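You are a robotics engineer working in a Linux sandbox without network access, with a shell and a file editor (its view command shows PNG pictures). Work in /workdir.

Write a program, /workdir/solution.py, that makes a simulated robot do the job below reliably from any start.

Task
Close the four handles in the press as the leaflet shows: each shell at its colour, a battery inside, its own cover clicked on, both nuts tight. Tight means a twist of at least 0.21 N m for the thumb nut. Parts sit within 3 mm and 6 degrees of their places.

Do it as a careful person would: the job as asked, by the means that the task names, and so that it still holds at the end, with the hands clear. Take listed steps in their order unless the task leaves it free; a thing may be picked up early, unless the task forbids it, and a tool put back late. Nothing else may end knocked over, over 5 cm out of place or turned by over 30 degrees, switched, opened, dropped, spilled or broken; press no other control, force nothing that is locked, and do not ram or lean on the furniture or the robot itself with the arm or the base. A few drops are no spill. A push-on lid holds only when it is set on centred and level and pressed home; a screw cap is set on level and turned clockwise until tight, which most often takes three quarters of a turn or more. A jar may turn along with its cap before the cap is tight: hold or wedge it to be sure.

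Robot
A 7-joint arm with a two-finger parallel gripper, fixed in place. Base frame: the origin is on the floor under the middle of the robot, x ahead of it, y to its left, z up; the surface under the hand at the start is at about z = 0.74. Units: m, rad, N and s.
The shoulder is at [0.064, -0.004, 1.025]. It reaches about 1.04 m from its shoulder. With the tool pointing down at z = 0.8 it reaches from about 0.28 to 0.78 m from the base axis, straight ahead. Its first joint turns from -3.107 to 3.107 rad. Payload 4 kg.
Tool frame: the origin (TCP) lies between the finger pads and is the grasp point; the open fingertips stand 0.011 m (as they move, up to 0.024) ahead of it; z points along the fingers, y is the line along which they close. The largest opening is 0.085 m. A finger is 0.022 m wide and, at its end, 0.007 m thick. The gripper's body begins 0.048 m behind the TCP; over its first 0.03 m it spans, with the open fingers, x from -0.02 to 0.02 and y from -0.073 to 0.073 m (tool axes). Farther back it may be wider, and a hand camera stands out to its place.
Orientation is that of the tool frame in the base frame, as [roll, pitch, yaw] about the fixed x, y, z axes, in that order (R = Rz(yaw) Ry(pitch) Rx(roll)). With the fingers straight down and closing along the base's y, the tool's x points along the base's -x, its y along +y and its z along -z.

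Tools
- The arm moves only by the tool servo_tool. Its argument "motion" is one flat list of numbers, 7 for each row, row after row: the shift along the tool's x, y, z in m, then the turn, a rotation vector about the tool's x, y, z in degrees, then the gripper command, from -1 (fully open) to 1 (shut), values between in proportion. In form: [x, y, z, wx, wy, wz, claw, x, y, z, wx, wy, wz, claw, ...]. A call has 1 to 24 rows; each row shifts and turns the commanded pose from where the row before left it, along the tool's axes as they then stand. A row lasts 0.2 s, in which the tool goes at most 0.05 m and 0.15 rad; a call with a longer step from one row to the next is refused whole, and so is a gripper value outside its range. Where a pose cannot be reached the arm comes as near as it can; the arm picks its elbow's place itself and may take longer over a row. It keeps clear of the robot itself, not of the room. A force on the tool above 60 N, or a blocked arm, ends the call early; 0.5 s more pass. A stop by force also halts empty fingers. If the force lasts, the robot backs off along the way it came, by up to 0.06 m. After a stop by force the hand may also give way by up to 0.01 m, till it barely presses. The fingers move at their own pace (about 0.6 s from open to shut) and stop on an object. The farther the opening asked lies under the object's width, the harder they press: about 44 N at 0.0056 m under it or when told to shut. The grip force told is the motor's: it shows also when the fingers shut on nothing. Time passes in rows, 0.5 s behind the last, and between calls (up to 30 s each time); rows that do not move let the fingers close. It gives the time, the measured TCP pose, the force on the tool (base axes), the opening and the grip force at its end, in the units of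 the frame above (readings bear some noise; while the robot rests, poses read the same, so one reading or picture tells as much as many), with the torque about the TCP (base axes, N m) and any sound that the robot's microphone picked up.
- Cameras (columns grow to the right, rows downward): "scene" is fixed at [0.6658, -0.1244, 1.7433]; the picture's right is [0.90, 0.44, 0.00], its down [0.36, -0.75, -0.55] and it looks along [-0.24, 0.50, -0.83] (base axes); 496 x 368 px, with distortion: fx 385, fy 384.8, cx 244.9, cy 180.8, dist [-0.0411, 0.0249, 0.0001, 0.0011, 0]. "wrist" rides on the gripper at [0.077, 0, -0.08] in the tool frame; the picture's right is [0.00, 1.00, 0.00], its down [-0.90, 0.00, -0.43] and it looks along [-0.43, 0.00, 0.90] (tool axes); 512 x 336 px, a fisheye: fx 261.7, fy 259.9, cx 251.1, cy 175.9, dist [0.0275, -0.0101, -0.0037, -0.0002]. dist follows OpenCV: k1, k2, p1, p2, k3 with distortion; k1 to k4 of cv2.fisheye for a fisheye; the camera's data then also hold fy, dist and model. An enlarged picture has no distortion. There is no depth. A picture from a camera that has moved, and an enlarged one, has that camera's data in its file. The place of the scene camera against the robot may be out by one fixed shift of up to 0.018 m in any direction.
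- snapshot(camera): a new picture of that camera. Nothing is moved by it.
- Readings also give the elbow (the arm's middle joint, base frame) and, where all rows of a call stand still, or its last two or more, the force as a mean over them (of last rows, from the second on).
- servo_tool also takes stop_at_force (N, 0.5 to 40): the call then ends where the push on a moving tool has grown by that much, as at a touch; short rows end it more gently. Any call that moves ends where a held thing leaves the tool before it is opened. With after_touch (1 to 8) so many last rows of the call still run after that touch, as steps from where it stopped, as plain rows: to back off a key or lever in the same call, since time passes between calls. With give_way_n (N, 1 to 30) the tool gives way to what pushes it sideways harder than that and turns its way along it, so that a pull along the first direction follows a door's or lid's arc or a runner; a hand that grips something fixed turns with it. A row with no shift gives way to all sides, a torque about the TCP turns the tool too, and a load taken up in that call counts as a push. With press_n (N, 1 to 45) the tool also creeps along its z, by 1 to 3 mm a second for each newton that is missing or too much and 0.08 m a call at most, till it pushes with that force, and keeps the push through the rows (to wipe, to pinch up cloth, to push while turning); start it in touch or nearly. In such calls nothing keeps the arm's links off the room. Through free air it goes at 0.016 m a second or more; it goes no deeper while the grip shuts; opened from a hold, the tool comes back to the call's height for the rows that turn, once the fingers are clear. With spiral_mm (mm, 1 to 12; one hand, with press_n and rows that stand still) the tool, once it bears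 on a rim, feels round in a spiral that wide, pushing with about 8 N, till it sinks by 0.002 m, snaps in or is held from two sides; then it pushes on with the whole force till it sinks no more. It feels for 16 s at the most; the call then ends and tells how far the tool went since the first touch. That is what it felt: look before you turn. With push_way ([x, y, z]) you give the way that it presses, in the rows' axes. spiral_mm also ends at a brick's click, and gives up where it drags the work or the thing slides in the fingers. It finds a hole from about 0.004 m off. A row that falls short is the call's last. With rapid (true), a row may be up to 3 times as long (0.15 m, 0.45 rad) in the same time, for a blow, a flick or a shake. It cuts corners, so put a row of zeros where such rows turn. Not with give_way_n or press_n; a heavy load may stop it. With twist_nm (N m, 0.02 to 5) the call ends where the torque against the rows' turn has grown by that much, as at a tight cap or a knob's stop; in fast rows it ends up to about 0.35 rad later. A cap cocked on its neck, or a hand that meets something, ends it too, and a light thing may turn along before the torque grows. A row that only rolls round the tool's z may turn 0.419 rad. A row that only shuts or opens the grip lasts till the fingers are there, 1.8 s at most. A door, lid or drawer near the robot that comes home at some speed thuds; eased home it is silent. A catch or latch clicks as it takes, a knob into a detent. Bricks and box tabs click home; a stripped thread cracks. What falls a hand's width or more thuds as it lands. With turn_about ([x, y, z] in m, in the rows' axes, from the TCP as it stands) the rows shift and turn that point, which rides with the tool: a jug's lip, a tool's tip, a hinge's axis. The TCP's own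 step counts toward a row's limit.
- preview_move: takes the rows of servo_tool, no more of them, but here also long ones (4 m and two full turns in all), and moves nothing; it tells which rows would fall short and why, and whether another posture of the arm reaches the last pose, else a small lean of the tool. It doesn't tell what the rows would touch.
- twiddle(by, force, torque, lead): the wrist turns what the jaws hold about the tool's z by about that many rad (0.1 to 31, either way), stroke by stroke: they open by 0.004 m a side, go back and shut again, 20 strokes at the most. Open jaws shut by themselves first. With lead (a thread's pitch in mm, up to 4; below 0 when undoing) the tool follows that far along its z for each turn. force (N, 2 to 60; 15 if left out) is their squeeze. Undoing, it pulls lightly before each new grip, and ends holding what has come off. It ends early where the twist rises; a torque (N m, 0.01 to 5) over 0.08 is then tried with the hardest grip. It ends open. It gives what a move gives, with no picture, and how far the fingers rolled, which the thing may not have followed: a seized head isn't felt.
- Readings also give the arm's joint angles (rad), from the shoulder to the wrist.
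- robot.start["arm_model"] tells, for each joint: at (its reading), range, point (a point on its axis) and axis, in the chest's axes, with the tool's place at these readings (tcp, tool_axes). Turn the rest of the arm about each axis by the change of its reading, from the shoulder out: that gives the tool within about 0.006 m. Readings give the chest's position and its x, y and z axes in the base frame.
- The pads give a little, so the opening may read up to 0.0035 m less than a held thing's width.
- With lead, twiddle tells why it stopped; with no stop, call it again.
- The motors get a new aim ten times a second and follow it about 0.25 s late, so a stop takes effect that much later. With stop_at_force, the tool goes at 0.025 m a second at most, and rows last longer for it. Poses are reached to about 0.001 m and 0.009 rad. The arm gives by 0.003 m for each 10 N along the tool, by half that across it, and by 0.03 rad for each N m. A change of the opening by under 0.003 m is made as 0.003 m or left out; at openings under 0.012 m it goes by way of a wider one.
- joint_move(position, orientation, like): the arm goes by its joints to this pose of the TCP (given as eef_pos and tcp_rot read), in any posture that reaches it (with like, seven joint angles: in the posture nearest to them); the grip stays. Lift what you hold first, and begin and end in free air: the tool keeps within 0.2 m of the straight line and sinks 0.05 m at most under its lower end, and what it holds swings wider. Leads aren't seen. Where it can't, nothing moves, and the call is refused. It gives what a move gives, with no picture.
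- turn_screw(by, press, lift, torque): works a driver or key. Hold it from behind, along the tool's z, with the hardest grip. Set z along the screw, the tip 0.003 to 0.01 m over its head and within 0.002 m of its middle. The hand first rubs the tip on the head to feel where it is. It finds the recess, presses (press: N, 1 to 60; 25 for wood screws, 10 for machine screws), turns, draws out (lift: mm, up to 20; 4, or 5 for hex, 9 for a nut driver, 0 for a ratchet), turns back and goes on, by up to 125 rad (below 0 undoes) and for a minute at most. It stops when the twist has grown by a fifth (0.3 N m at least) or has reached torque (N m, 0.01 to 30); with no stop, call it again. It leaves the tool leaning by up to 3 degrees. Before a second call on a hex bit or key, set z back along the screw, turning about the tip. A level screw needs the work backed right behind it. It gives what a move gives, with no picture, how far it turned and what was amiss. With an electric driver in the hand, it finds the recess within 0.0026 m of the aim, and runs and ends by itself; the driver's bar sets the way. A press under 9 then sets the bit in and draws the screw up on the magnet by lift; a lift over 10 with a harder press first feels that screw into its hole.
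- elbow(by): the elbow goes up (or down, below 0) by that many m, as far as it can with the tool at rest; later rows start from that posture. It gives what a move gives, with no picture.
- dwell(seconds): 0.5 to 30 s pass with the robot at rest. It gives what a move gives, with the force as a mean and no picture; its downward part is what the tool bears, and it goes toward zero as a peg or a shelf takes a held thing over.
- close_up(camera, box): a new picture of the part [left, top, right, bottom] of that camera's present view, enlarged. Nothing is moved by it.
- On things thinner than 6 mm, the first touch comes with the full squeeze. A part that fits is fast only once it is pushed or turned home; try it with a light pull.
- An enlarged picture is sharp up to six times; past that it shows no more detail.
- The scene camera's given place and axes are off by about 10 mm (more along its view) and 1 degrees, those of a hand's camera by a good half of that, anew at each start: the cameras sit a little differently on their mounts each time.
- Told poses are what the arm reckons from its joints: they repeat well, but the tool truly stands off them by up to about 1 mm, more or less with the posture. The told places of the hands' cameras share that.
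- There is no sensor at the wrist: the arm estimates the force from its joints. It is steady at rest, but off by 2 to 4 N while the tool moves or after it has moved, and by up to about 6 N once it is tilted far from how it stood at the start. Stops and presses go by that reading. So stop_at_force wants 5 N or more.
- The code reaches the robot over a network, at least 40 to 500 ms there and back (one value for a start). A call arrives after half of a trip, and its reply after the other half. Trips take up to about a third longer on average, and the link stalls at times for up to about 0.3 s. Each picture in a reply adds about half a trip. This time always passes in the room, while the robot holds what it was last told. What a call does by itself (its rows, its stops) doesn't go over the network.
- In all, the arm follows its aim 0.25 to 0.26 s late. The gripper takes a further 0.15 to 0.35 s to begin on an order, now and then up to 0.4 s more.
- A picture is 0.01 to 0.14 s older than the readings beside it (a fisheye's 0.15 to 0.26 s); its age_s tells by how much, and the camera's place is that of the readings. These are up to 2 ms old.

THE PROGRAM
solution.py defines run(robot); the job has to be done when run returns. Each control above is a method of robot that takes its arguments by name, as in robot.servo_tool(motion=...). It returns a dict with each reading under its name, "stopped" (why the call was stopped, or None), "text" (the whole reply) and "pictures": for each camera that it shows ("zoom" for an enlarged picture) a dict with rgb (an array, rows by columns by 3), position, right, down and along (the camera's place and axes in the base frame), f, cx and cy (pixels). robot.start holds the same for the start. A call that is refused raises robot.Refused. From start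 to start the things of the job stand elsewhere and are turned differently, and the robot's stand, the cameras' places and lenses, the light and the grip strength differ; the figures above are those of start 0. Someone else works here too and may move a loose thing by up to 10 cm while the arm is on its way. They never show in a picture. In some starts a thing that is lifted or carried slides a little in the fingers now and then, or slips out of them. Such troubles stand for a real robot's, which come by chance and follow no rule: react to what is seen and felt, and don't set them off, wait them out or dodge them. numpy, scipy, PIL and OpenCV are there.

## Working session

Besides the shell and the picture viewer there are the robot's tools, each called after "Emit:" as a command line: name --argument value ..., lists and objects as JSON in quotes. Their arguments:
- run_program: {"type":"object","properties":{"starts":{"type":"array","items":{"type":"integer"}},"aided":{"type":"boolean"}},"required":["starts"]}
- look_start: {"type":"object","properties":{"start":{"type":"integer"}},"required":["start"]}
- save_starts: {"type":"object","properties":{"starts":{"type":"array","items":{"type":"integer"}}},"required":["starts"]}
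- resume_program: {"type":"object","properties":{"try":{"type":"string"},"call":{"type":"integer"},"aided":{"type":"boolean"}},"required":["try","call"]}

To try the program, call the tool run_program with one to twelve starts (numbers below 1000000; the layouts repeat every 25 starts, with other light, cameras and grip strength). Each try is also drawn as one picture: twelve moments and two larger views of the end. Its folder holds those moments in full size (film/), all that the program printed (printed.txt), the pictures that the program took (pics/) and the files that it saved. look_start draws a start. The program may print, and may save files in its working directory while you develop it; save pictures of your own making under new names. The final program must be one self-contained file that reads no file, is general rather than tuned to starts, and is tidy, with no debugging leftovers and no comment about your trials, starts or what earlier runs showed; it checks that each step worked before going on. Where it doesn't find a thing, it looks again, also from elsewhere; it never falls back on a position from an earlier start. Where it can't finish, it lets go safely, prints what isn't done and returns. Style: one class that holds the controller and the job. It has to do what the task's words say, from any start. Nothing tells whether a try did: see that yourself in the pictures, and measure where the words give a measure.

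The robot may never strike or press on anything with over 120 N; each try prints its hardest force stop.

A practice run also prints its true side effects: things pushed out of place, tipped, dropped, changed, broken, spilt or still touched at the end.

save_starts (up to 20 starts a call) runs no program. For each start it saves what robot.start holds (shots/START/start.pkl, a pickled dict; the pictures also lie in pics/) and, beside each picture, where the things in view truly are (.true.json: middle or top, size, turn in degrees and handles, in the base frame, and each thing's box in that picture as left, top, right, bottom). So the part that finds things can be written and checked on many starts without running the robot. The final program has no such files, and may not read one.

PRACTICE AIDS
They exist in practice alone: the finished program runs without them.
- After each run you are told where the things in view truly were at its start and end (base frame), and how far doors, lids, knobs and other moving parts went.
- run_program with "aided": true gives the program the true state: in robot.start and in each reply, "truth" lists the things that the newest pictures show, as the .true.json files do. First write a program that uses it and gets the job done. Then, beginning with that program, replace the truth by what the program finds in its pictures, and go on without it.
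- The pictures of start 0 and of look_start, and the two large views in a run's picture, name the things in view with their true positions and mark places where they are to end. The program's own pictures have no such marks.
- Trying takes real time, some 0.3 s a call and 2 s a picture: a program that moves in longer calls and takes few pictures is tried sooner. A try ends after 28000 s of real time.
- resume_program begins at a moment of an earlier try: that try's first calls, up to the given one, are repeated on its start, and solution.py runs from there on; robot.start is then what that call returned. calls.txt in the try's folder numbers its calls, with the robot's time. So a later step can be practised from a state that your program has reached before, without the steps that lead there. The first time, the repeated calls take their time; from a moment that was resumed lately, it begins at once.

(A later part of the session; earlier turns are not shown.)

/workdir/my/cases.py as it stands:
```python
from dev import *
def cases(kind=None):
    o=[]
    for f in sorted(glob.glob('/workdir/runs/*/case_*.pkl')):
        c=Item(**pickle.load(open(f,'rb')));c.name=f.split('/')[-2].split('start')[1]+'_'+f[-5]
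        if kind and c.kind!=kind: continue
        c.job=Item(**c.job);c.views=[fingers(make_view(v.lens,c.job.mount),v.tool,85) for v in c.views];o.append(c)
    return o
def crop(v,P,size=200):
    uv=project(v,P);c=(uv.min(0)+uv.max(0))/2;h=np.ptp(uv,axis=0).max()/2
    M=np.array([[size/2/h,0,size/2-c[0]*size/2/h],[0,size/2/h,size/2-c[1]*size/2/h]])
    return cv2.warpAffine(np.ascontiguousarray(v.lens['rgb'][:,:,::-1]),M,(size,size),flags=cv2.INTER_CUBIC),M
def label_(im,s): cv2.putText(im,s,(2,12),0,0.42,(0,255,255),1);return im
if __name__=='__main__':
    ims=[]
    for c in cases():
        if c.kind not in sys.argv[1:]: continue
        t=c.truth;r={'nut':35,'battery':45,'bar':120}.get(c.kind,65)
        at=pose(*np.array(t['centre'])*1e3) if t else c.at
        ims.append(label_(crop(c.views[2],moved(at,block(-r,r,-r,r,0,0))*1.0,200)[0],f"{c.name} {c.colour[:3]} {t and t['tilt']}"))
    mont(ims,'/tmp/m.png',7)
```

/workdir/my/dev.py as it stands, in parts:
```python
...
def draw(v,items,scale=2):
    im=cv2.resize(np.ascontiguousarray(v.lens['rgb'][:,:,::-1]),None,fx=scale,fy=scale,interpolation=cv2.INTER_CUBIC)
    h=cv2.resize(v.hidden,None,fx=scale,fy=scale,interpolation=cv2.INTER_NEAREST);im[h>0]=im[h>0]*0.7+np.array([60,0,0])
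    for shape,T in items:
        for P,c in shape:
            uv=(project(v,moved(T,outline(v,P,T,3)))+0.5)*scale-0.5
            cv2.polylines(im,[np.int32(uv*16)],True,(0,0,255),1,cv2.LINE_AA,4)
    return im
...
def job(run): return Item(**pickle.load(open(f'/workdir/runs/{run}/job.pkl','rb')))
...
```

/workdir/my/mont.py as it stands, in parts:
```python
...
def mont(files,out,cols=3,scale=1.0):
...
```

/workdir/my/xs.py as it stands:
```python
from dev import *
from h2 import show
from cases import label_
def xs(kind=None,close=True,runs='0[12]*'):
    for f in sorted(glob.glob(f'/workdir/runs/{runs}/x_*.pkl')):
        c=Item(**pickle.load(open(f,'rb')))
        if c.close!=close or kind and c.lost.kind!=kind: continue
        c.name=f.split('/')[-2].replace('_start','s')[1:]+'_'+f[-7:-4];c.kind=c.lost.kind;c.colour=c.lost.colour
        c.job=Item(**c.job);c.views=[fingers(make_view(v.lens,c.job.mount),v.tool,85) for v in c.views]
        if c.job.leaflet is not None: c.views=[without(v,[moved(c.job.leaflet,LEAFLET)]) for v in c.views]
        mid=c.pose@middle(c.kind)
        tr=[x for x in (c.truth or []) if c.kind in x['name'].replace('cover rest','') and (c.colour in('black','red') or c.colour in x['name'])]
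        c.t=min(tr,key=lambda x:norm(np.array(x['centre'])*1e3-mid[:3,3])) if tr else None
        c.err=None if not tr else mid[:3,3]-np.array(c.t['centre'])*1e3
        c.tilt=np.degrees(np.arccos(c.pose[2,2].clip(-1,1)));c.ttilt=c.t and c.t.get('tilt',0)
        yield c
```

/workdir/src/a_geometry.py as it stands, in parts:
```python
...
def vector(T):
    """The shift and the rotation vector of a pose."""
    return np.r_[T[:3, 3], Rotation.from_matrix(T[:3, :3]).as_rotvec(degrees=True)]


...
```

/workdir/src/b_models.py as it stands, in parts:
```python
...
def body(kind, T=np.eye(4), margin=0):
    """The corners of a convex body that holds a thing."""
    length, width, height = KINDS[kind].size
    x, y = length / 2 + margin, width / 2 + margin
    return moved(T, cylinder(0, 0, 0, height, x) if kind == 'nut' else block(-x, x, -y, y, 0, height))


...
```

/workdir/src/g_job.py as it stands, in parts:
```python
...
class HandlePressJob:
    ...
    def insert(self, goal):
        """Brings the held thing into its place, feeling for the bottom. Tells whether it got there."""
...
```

View /workdir/my/tmp.png

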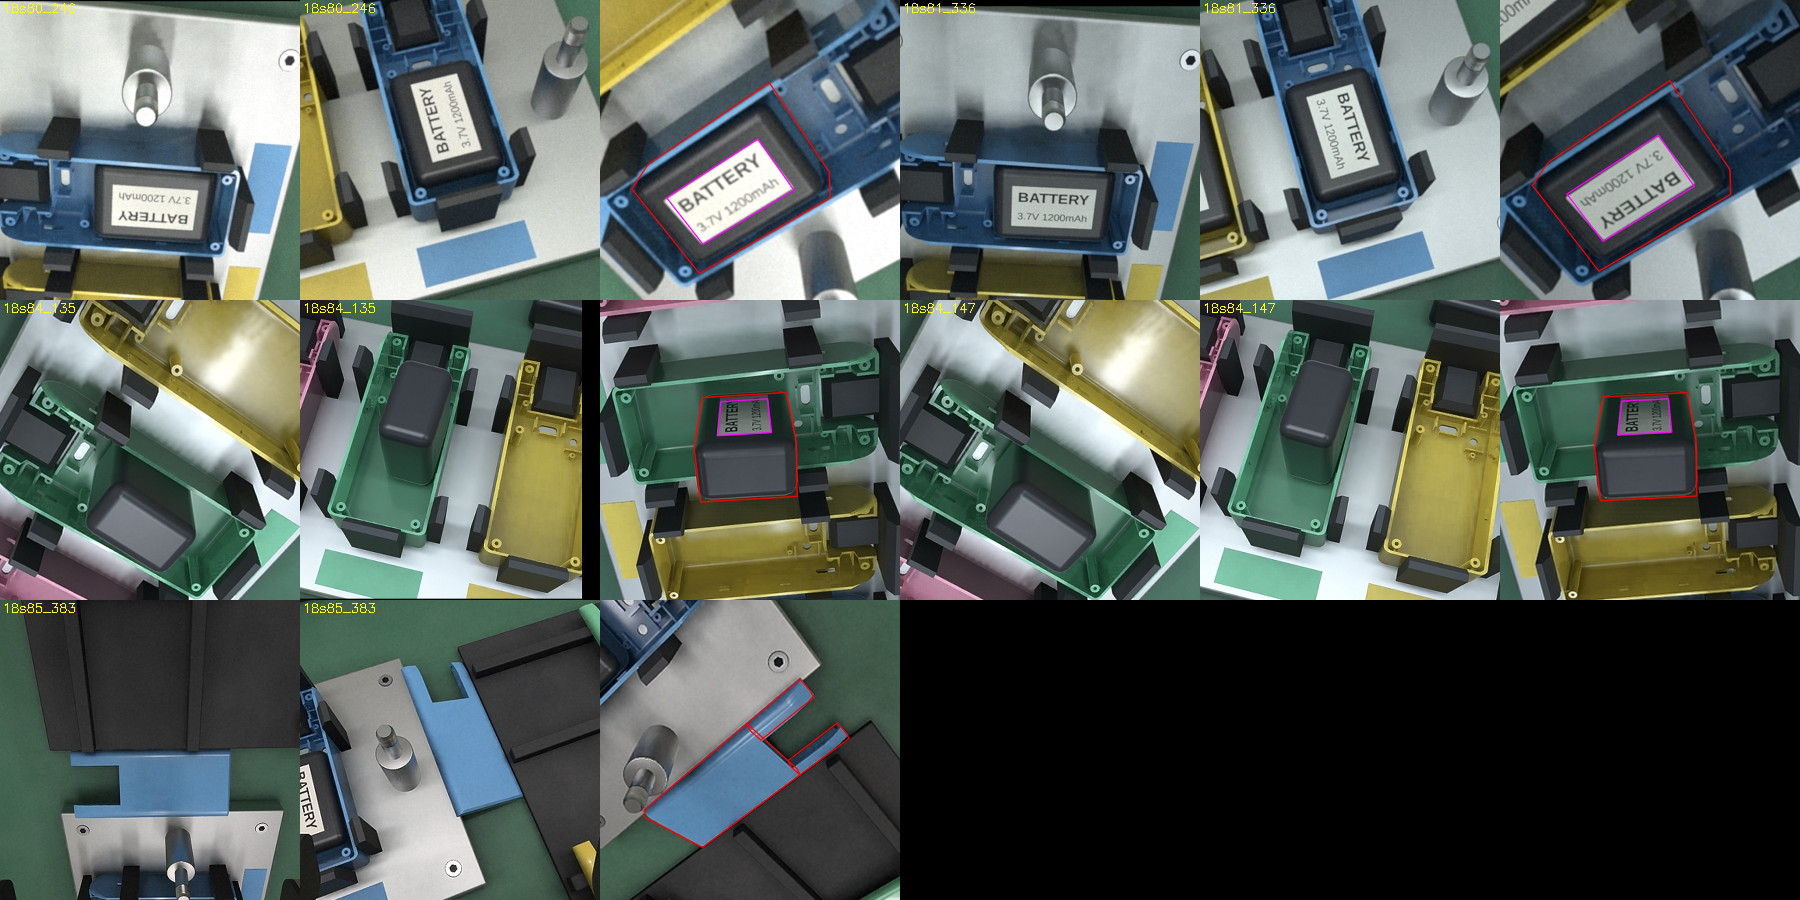

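```bash
cd /workdir && grep -c . runs/018_start78/log.txt; G='rose above\|blocked' W=330 my/ev 018_start78; G='rose above\|blocked' W=330 my/ev 018_start75; my/ev 018_start78 230 600
```

```text
1186
234 FORCED DROP: it left the tool
236 < insert False (0.2s)
248 EXAMINE close red bar score=1.31 [-24.3 -4.1 45.1] tilt=106 TRUE err [-0.7 0.4 -1.9] tilt 109
248 <red bar tumbled [-32.4 -4.1 47.5 74. -0.1 -90. ]> hold=[0. -19.4 5.8 98. 0.1 0.1] rough w=17 open=46 goal=False cost=23.2)
255 free_spot (array([-75.3, 275.8, 15.8, 48. , -0. , 45. ]), 'lying', array([-80. , 280. , -13.4, -0. , 0. , 44.9]), 'up', np.float64(1.0), 'drop', 2, np.False_) (0.7s)
274 EXAMINE close red bar score=5.67 [-84.8 385.4 235.7] tilt=42 TRUE err [-81. 72.9 240.6] tilt 0
278 <red bar [-79.9 278. -13.6 0. 0. 44.8]> hold=[0. 0. 28.9 -0. 0. 0. ] 5 w=22 open=42 goal=True cost=0.0)
285 FORCED DROP: it left the tool
287 < insert False (0.2s)
299 EXAMINE close red bar score=1.29 [-55.8 127. 40.5] tilt=30 TRUE err [0.3 1.8 1.5] tilt 18
299 <red bar tumbled [-52. 129. 33.2 -26.3 14.8 145.6]> hold=[14.9 -0.1 25.5 26.2 0.7 -178. ] rough w=22 open=49 goal=False cost=13.2)
306 free_spot (array([-120. , 115. , 11.4, -0. , 16.7, -90. ]), 'lying', array([-120. , 100. , -13.6, 0. , -0. , 90. ]), 'up', np.float64(1.0), 'drop', 0, np.True_) (0.8s
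323 EXAMINE close red bar score=1.22 [-126.8 100.5 -4.1] tilt=0 TRUE err [-0.2 -0.2 0.9] tilt 0
327 <red bar [-127. 101.4 -13.6 0. 0. 89.9]> hold=[0. 0. 28.9 -0. 0. 0. ] 5 w=22 open=42 goal=True cost=0.5)
345 <black nut [42.1 501.2 -13.4 0. 0. -45. ]> hold=[-2.2 -8.4 28.6 14.4 -18.8 74. ] 3 w=32 open=52 goal=False cost=8.8)
350 free_spot (array([-5.7, 373.4, 14.7, 0. , -21.2, 45. ]), 'lying', array([0. , 380. , -13.6, -0. , -0. , -30. ]), 'up', np.float64(1.0), 'drop', 0, np.True_) (0.3s)
352 FORCED DROP: it left the tool
367 EXAMINE close black nut score=1.62 [22.1 399.2 -3.5] tilt=7 TRUE err [-1.2 -0.7 1.5] tilt 0
371 <black nut [23. 400.5 -13.5 0. 0. -9.4]> hold=[-2.3 -2.3 27.5 3.1 -7.6 44.9] 3 w=32 open=52 goal=False cost=7.0)
376 free_spot (array([17.8, 358.2, 14.4, -0.1, -6.1, 45. ]), 'lying', array([20. , 360. , -13.6, 0. , 0. , 0. ]), 'up', np.float64(1.0), 'drop', 0, np.True_) (0.3s)
383 <black nut [20. 360.4 -13.4 0. 0. 0. ]> hold=[-0. 0. 26.2 -0. -0. 30. ] 3 w=32 open=52 goal=True cost=0.0)
388 FORCED DROP: it left the tool
390 < insert False (0.2s)
402 EXAMINE close black nut score=1.60 [18.1 342.1 -5.3] tilt=3 TRUE err [-0.5 0.1 -0.3] tilt 0
406 <black nut [18. 342.5 -13.5 0. 0. 41.3]> hold=[0. 0. 26.2 -0. 0. -15. ] 3 w=32 open=52 goal=True cost=0.0)
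413 FORCED DROP: it left the tool
416 stopped in row 3: the held thing left the tool; the commanded pose is now the measured one stopped in row 3=the held thing left the tool; the commanded pose is now th
416 < start_thread False (0.0s)
420 < insert False (0.4s)
432 EXAMINE close black nut score=1.98 [-4. 158.3 66.8] tilt=1 TRUE err [-1.3 1.5 -0.2] tilt 0
467 <black nut [48.3 -437.3 -13.4 0. 0. -45. ]> hold=[-8.4 -2.2 28.6 2.9 -21.9 14.8] 3 w=32 open=52 goal=False cost=8.8)
472 free_spot (array([-129.6, -97.2, 14.2, -0.3, -22.3, -15. ]), 'lying', array([-120. , -100. , -13.6, -0. , 0. , -30. ]), 'up', np.float64(1.0), 'drop', 0, np.True_) (0
481 <black nut [-120.5 -100.2 -13.4 -0. 0. -30. ]> hold=[-0. 0. 26.2 -0. -0. 15. ] 3 w=32 open=52 goal=True cost=0.0)
486 FORCED DROP: it left the tool
488 < insert False (0.1s)
500 EXAMINE close black nut score=1.83 [145. -174. -3.9] tilt=2 TRUE err [-1.9 1. 1. ] tilt 0
504 <black nut [145.5 -174.6 -13.5 0. 0. 13.4]> hold=[-5.2 3. 28.2 -3.9 -14.7 -29.8] 3 w=32 open=52 goal=False cost=7.9)
509 free_spot (array([-125.9, -58.2, 14. , -0. , -13. , -15. ]), 'lying', array([-120. , -60. , -13.6, 0. , 0. , 15. ]), 'up', np.float64(1.0), 'drop', 0, np.True_) (0.2s
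518 <black nut [-120.8 -59.9 -13.4 0. 0. 15. ]> hold=[0. 0. 26.2 -0. 0. -30. ] 3 w=32 open=52 goal=True cost=0.0)
525 FORCED DROP: it left the tool
```

```bash
cd /workdir && grep -n 'stopped=' runs/018_start78/log.txt | grep -v 'changed by as much\|FORCED\|torque\|twist' | sed 's/  */ /g' | cut -c1-330; echo; grep 'stopped=' runs/018_start75/log.txt | grep -v 'changed by as much\|FORCED\|torque\|twist' | sed 's/  */ /g' | cut -c1-330; W=200 my/lg 018_start78 248 277 | sed 's/q3=.*q7=[-0-9.]*//' | grep -v 'take_note\|observe'
```

```text
887: 415 947.0 . servo 8 {'press_n': 5} [-28.6 168.8 64.2 -1.8 4.2 -14.9] w=0.0 F=[-11. -3.3 -2.5] q3=1.20 q7=-3.06 stopped=stopped in row 4: the force on the tool passed its limit at 107 N (the readings are from after the stop); the commanded pose is now the measured one out of reach, approached as far as the arm can=row 3 (row
888: 416 948.6 . servo 3 [-29. 166.3 69.8 -1.9 4. -15. ] w=0.0 F=[-1.3 -0.6 -3.5] q3=1.27 q7=-3.04 stopped=stopped in row 3: the held thing left the tool; the commanded pose is now the measured one stopped in row 3=the held thing left the tool; the commanded pose is now the measured one
1081: 527 1368.1 . servo 8 {'press_n': 5} [ -14.1 -148.5 75.1 -0.8 3.7 -41. ] w=30.7 F=[-3. -2.5 3.1] q3=1.18 q7=-3.07 stopped=stopped in row 3: the force on the tool passed its limit at 90 N (the readings are from after the stop); the commanded pose is now the measured one out of reach, approached as far as the arm can=row 3 (r

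 342 782.8 . servo 8 {'press_n': 30} [ 0.2 35.2 51.9 0. 0.1 -0.2] w=0.0 F=[-1. 0. 0.8] q3=0.52 q7=0.12 stopped=stopped in row 8: the force on the tool passed its limit at 60 N (the readings are from after the stop); the commanded pose is now the measured one stopped in row 8=the force on the tool passed its limit at 60 N (the re
 248 558.4 EXAMINE close red bar score=1.31 [-24.3 -4.1 45.1] tilt=106 TRUE err [-0.7 0.4 -1.9] tilt 109
 248 558.4 < hunt <red bar loose tumbled [-32.4 -4.1 47.5 74. -0.1 -90. ]> (9.5s)
 248 558.4 < recover None (9.5s)
 248 558.4 > fit_one plan(<red bar loose tumbled [-32.4 -4.1 47.5 74. -0.1 -90. ]> hold=[ 0. -19.4 5.8 98. 0.1 0.1] rough w=17 open=46 goal=False cost=23.2)
 249 569.1 . servo 24 [-21.2 -4.7 124. -7.8 0.2 -90.5] w=85.3 F=[-0.1 0.3 -0.5] 
 250 570.9 . servo 3 [-21.2 -4.7 124. -7.8 0.2 -90.5] w=46.5 F=[ 0. 0.3 -0.5] 
 251 572.4 . servo 4 [-17.3 -4. 91.6 -7.8 0.2 -90.4] w=46.5 F=[-1.4 -0.7 1.1] 
 252 574.3 . servo 3 {'stop_at_force': 12} [-21.4 -4.4 63.9 -7.8 0.2 -90.5] w=46.5 F=[-1.4 0.2 0.1] 
 253 576.2 . servo 3 [-20.9 -4.4 64.8 -7.7 0.2 -90.4] w=13.9 F=[-0.9 1.1 1.6] 
 254 577.5 . servo 2 {'stop_at_force': 20} [-21.6 -4. 79.3 -7.8 0.2 -90.5] w=13.9 F=[-1.3 -0.3 -5.4] 
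 255 578.9 . servo 3 [-21.4 -4.6 103.7 -7.7 0.2 -90.5] w=13.9 F=[-1.6 -0.6 -4. ] 
 255 578.9 < take True (0.2s)
 255 578.9 > set_aside
 255 578.9 free_spot (array([-75.3, 275.8, 15.8, 48. , -0. , 45. ]), 'lying', array([-80. , 280. , -13.4, -0. , 0. , 44.9]), 'up', np.float64(1.0), 'drop', 2, np.False_) (0.7s)
 256 585.4 . servo 24 [-72.2 274.5 54.1 47.7 0.4 44. ] w=13.9 F=[-0.7 -0.2 -1.2] 
 257 586.7 . servo 3 [-73.4 275.9 45.9 47.7 0. 44.5] w=13.9 F=[-1. -0.4 -2.1] 
 258 588.0 . servo 3 [-75.8 275.7 35.3 48.3 -0.3 45. ] w=13.9 F=[-1.8 0.9 -0.9] 
 259 589.8 . servo 3 {'stop_at_force': 7} [-75. 275.7 13.7 48.4 0.1 45.1] w=13.9 F=[-1.1 0.5 3.2] 
 260 592.4 . servo 3 [-74.7 276.3 15.6 48.3 -0. 45.1] w=28.5 F=[-1.9 1.8 3. ] 
 261 594.5 . servo 7 [-51.5 251.8 41.9 48.3 -0. 45.1] w=28.5 F=[-0.5 0.1 -0.4] 
 262 596.5 . servo 6 [-51.1 251.5 86.7 48.3 -0.1 45.1] w=28.5 F=[-1. -1.1 0.2] 
 262 596.5 forget <red bar gone [-80. 280. -13.4 -0. 0. 44.9]>
 262 596.5 < set_aside None (1.0s)
 262 596.5 > recover
 262 596.5 > hunt <red bar lost [-80. 280. -13.4 -0. 0. 44.9]>
 263 600.5 . servo 16 [-52.4 250.6 169.2 0.1 8.4 -45.1] w=85.3 F=[-2.4 -0.3 -1. ] 
 265 604.9 . servo 15 [-182. 232.3 133.7 0.2 -45.2 24.6] w=85.3 F=[ 0.5 1.9 -1.3] 
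 267 609.4 . servo 15 [-83. 317.9 169.8 -0. 7.7 94.8] w=85.3 F=[-0.5 -1.2 -1.5] 
 268 609.4 EXAMINE wide red bar score=1.65 [-79.9 278.2 -1.7] tilt=47 TRUE err [-1.7 0.6 3.3] tilt 0
 269 619.5 . servo 22 [-65.1 263.6 133.2 -0. 8.2 -45.7] w=85.3 F=[ 0.8 0. -0.2] 
 271 624.4 . servo 15 [-167.2 239.7 95.8 -0.1 -44.8 24.4] w=85.3 F=[ 0.2 2. -0.5] 
 273 629.3 . servo 15 [-82.3 299.4 132.7 0.1 8.1 94.1] w=85.3 F=[-0.1 -0.2 -0.4] 
 274 629.3 EXAMINE close red bar score=5.67 [-84.8 385.4 235.7] tilt=42 TRUE err [-81. 72.9 240.6] tilt 0
 274 629.3 forget <red bar gone tumbled [-81.5 390. 229.4 27.8 31.5 -80.5]>
 274 629.3 < hunt <red bar gone tumbled [-81.5 390. 229.4 27.8 31.5 -80.5]> (9.4s)
 274 629.3 < recover None (9.4s)
 274 629.3 > fit_one plan(<red bar loose [-79.6 278. -14.1 0. 0. 44.8]> hold=[ 0. 0. 28.9 -0. 0. 0. ] 5 w=22 open=42 goal=True cost=0.0)
 275 637.0 . servo 10 [-23.6 334.3 74.6 0.2 0.1 44.6] w=56.4 F=[-0.5 -1.6 -0.1] 
 276 638.9 . elbow {'by': 0.3} [-23.4 334.2 74.9 0.2 0. 44.6] w=56.4 F=[-1.4 -1.3 -0.5]  out of reach, approached as far as the arm can=row 1
 277 639.8 . servo 1 [-23.6 334.2 74.8 0.2 0.1 44.6] w=56.4 F=[-1.4 -1.3 -0.4] 
```

```bash
cd /workdir && python3 - <<'E'
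import sys; sys.path.insert(0,'my')
from xs import *
ims=[cv2.imread(f'runs/018_start{s}/pics/000_scene.png') for s in (84,82,79)]
n=0
for c in xs(runs='018_start8[24]',close=False):
    P=inv(c.job.press)@c.pose
    if P[0,3]<-250 and c.score>0.7 and n<2:
        n+=1;print(c.name,c.score,vector(P))
        for v in c.views: ims.append(draw(v,[([(body(c.kind),1)],c.pose)],1))
mont(ims,'my/tmp.png',3)
E
```

```text
18s84_492 1.2558418761088441 [-289.93  133.05   98.18  124.72   14.65  -90.6 ]
18s84_510 1.0110027887291755 [-309.68  108.93   21.03  -21.87  -54.89  124.19]
```

View /workdir/my/tmp.png

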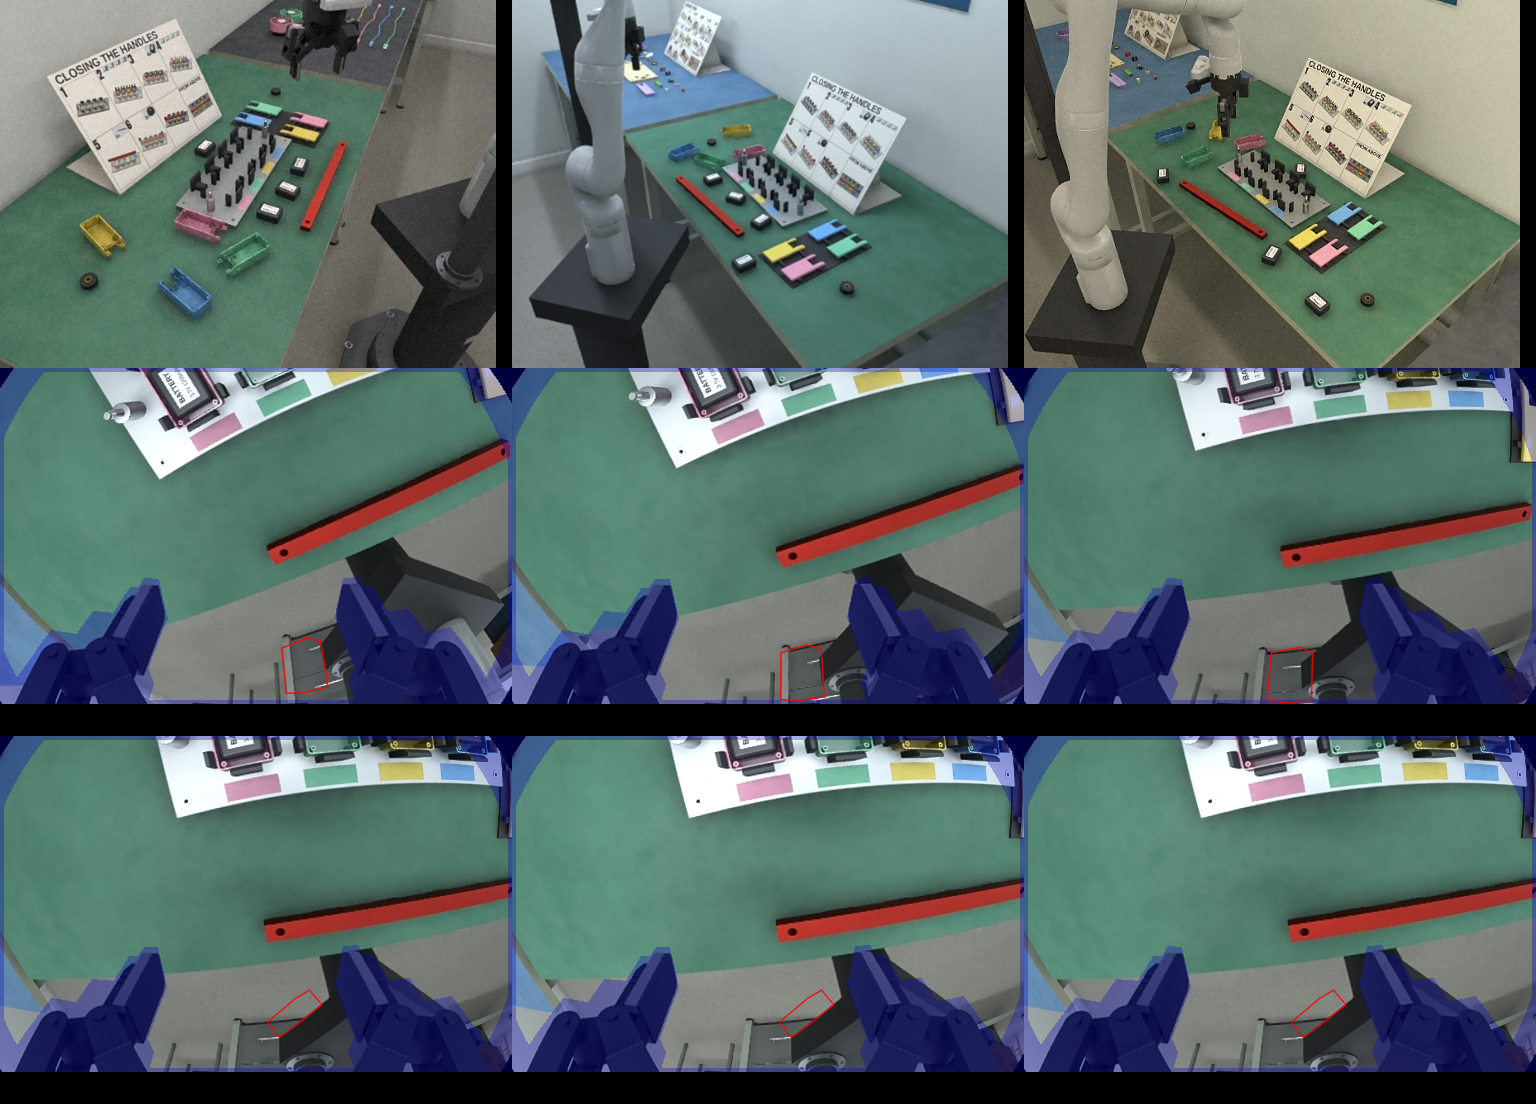

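```bash
cd /workdir && grep -h EXAMINE runs/018_start*/log.txt | sed 's/[][]/ /g; s/score=//; s/tilt=//' | awk '{e=sqrt($14^2+$15^2+$16^2); if ($12=="TRUE") printf "%s %s %s %s x=%d y=%d z=%d err=%d\n",$4,$6,(e>12?"FALSE":"true"),$7,$8,$9,$10,e; else printf "%s %s none %s x=%d y=%d z=%d\n",$4,$6,$7,$8,$9,$10}' > /tmp/e.txt; grep -v ' true ' /tmp/e.txt | sort -k2,2 -k4,4nr | awk '{printf "%s | ", $0} NR%3==0{print ""}'; echo; grep ' true ' /tmp/e.txt | sort -k4,4n | head -12;  my/ev 018_start83 | tail -n 22; my/ev 018_start84 | head -30
```

```text
close bar FALSE 5.67 x=-84 y=385 z=235 err=264 | close battery FALSE 2.15 x=-274 y=190 z=21 err=169 | close battery FALSE 1.75 x=-296 y=79 z=92 err=198 | 
close battery FALSE 1.71 x=-300 y=140 z=61 err=295 | close battery FALSE 1.54 x=-290 y=128 z=84 err=289 | close battery FALSE 1.30 x=-46 y=278 z=-4 err=114 | 
wide battery FALSE 1.26 x=-300 y=127 z=95 err=301 | wide battery FALSE 1.25 x=-45 y=280 z=-2 err=112 | wide battery FALSE 1.01 x=-315 y=102 z=29 err=305 | 
close battery FALSE 0.97 x=-371 y=137 z=31 err=362 | wide battery FALSE 0.97 x=-234 y=176 z=75 err=147 | wide battery FALSE 0.93 x=-371 y=138 z=30 err=362 | 
close battery FALSE 0.79 x=-398 y=71 z=54 err=281 | wide battery FALSE 0.72 x=-1 y=104 z=35 err=22 | wide battery FALSE 0.63 x=-275 y=-31 z=3 err=148 | 
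close battery FALSE 0.61 x=-277 y=-60 z=10 err=145 | close battery FALSE 0.56 x=-282 y=242 z=1 err=203 | wide battery FALSE 0.55 x=-409 y=75 z=23 err=287 | 
wide battery FALSE 0.50 x=-287 y=72 z=23 err=169 | close battery FALSE 0.49 x=-13 y=103 z=35 err=20 | wide battery FALSE 0.47 x=182 y=-107 z=7 err=93 | 
wide battery FALSE 0.42 x=-275 y=182 z=3 err=165 | close battery FALSE 0.29 x=184 y=-122 z=4 err=104 | wide nut FALSE 0.55 x=-29 y=-163 z=42 err=306 | 
wide nut FALSE 0.34 x=-42 y=-315 z=10 err=181 | wide nut FALSE 0.32 x=157 y=127 z=5 err=574 | wide nut FALSE 0.31 x=-318 y=99 z=21 err=676 | 
wide nut FALSE 0.29 x=33 y=-222 z=19 err=227 | wide nut FALSE 0.27 x=-122 y=-303 z=18 err=251 | wide nut FALSE 0.27 x=-265 y=399 z=35 err=913 | 
wide nut FALSE 0.26 x=90 y=599 z=0 err=885 | wide nut FALSE 0.23 x=147 y=169 z=5 err=614 | close nut FALSE 0.20 x=-32 y=-218 z=25 err=255 | 

wide battery true 0.56 x=6 y=29 z=32 err=4
close battery true 0.61 x=4 y=25 z=25 err=6
close battery true 0.65 x=4 y=25 z=25 err=6
close battery true 0.71 x=4 y=27 z=27 err=3
wide battery true 0.71 x=6 y=28 z=39 err=10
close battery true 0.72 x=4 y=25 z=24 err=6
close battery true 0.73 x=4 y=31 z=27 err=2
wide shell true 0.74 x=9 y=33 z=15 err=2
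close battery true 0.76 x=4 y=31 z=28 err=1
close shell true 0.78 x=8 y=35 z=14 err=0
close battery true 0.79 x=4 y=30 z=25 err=3
wide battery true 0.79 x=4 y=26 z=27 err=3
261 <black battery tumbled [-98.7 228.2 2. -88. -0.2 -47.2]> hold=[-0. -19.6 22.7 45.2 -45.2 81.5] rough w=53 open=79 goal=False cost=14.3)
267 free_spot (array([-89.9, 222.8, 9.9, -0. , -58. , 60. ]), 'lying', array([-80. , 240. , -13.6, -0. , 0. , -30. ]), 'up', np.float64(1.0), 'drop', 0, np.True_) (0.2s)
284 EXAMINE close black battery score=1.52 [-80.8 237. -3.4] tilt=2 TRUE err [-0.6 -0.8 -2.6] tilt 0
286 <black battery [-80.9 236.8 -13.6 0. 0. 150. ]> hold=[-0. -0. 37.5 -0. -0. 180. ] 15 w=38 open=58 goal=True cost=0.3)
301 <black battery [-113.8 -64.1 -13.6 0. 0. 55.6]> hold=[0. 0. 37.5 -0. 0. 0. ] 15 w=38 open=58 goal=True cost=0.3)
316 <black battery [-87.6 -409.7 -13.6 0. 0. 55. ]> hold=[-0. -0. 37.5 -0. -0. 180. ] 15 w=38 open=58 goal=True cost=0.6)
321 FORCED DROP: it left the tool
323 < insert False (0.2s)
335 EXAMINE close black battery score=0.90 [-5. -103.8 18.9] tilt=89 TRUE err [-1.1 -1.3 -3.3] tilt 90
335 <black battery tumbled [-4.6 -115.8 18.7 89.1 -1.1 -177.9]> hold=[0. 34.4 13.1 -46. -46. -81.2] rough w=53 open=79 goal=False cost=20.1)
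341 free_spot (array([-31.5, 240. , 8.5, -0. , -50. , 0. ]), 'lying', array([0. , 240. , -13.6, -0. , 0. , 90. ]), 'up', np.float64(1.0), 'drop', 0, np.True_) (2.0s)
358 EXAMINE close black battery score=1.53 [2.3 239.8 -2.7] tilt=3 TRUE err [-1.8 -0.1 -1.9] tilt 0
360 <black battery [2.5 239.6 -13.6 0. 0. -92. ]> hold=[-0. -0. 37.5 -0. -0. 180. ] 15 w=38 open=58 goal=True cost=0.3)
373 <yellow cover [-145. -208.2 -1.6 0. 0. -7.3]> hold=[-5. 0. 19.7 -0. 0. 0. ] -2 w=44 open=62 goal=True cost=0.3)
392 <green cover [-12.1 -301.7 -1.7 0. 0. -7.4]> hold=[-5. 0. 19.7 -0. 0. 0. ] -2 w=44 open=62 goal=True cost=0.3)
410 <pink cover [-155. -283.6 -2.1 0. 0. -7.4]> hold=[-5. 0. 19.7 -0. 0. 0. ] -2 w=44 open=62 goal=True cost=0.3)
429 <blue cover [-2.6 -226.5 -2. 0. 0. -7.4]> hold=[-5. 0. 19.7 -0. 0. 0. ] -2 w=44 open=51 goal=True cost=2.3)
448 <red bar [-213.4 25.6 -13.6 0. 0. 84.8]> hold=[0. 0. 28.9 -0. 0. 0. ] 5 w=22 open=42 goal=True cost=0.5)
463 <black nut [-78.2 418.2 -13.3 0. 0. -45. ]> hold=[-0. 0. 26.2 -0. -0. 90. ] 3 w=32 open=52 goal=True cost=0.0)
468 FORCED DROP: it left the tool heard=thud, thud
470 < insert False (0.1s)
519 EXAMINE close black nut score=0.20 [-32.2 -218.1 25.4] tilt=89 TRUE err [-242.5 74.6 30.2] tilt 0
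21 <green shell [-122.8 244.8 -13.1 0. 0. 62.2]> hold=[-10. 0. 30.7 -0. 0. 0. ] 9 w=44 open=64 goal=True cost=0.0)
26 FORCED DROP: it left the tool
28 < insert False (0.2s)
40 EXAMINE close green shell score=1.14 [-116.7 234.8 -1. ] tilt=3 TRUE err [2.6 -0.5 -1.9] tilt 0
42 <green shell [-117.6 235.1 -13.3 0. 0. 57.9]> hold=[-10. 0. 30.7 -0. 0. 0. ] 9 w=44 open=64 goal=True cost=0.0)
55 <blue shell [-58.8 370.2 -13.3 0. 0. -17. ]> hold=[-23. 0. 39.5 -0. -8. -0. ] 16.5 w=44 open=64 goal=True cost=4.3)
72 <pink shell [-8.9 212.4 -13.2 0. 0. -179.6]> hold=[-23. 0. 39.5 -0. -8. -0. ] 16.5 w=44 open=56 goal=True cost=7.4)
88 <yellow shell [161.8 326. -13.2 0. 0. 159.7]> hold=[17.6 -0. 32. 70.3 -0. 165.7] 9 w=44 open=64 goal=False cost=15.1)
93 free_spot (array([27.9, 272.9, 19.6, 0. , -45.5, -45.3]), 'lying', array([40. , 260. , -13.6, -0. , -0. , 135. ]), 'up', np.float64(1.0), 'drop', 0, np.True_) (0.4s)
103 <yellow shell [40.1 260.8 -13.4 -0. -0. 135. ]> hold=[-10. 0. 30.7 -0. 0. 0. ] 9 w=44 open=64 goal=True cost=0.8)
116 <black battery [-137. 22.9 -13.6 0. 0. -7. ]> hold=[0. 0. 37.5 -0. 0. 0. ] 15 w=38 open=58 goal=True cost=0.0)
121 FORCED DROP: it left the tool
123 < insert False (0.1s)
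135 EXAMINE close black battery score=0.65 [4.4 25.5 25. ] tilt=93 TRUE err [3.2 -3.8 -3.9] tilt 90
147 EXAMINE close black battery score=0.61 [4.4 25.7 25.1] tilt=93 TRUE err [3.1 -3.6 -3.8] tilt 90
159 EXAMINE close black battery score=0.56 [-282.2 242.5 1.7] tilt=76 TRUE err [-202.8 -19.2 2.8] tilt 0
172 EXAMINE close black battery score=0.29 [184.1 -122.6 4.2] tilt=88 TRUE err [104. -13.3 5.3] tilt 0
184 EXAMINE close black battery score=0.61 [-277.6 -60.4 10.1] tilt=91 TRUE err [-112.3 -92. 11.2] tilt 0
196 EXAMINE close black battery score=2.15 [-274. 190.4 21.2] tilt=96 TRUE err [-160.2 -50.2 22.3] tilt 0
196 <black battery tumbled [-285.9 190.4 22.6 82.7 13.9 -92.2]> hold=[0. -21.5 23.8 40.3 -40.3 83.3] rough w=53 open=79 goal=False cost=15.4)
201 < take False (0.1s)
213 EXAMINE close black battery score=1.75 [-296.8 79.1 92.4] tilt=129 TRUE err [-97.6 -145. 93.5] tilt 0
213 <black battery tumbled [-297.2 69.7 99.9 51.4 -2.3 0. ]> hold=[-0. -23.9 11.1 64.5 -64.5 72.2] rough w=53 open=79 goal=False cost=19.0)
218 < take False (0.1s)
230 EXAMINE close black battery score=0.79 [-398.6 71.7 54.2] tilt=82 TRUE err [-164.2 -222.3 55.4] tilt 0
240 <black battery [119.2 -41.4 -13.6 0. 0. 85.4]> hold=[0. 0. 37.5 -0. 0. 0. ] 15 w=38 open=58 goal=True cost=0.5)
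255 <black battery [-132.9 -76.8 -13.6 0. 0. 94. ]> hold=[0. 0. 37.5 -0. 0. 0. ] 15 w=38 open=58 goal=True cost=0.6)
300 <black battery [-125.6 110.7 -13.6 0. 0. 0.9]> hold=[0. 0. 37.5 -0. 0. 0. ] 15 w=38 open=58 goal=True cost=0.1)
305 FORCED DROP: it left the tool
307 < insert False (0.1s)
```

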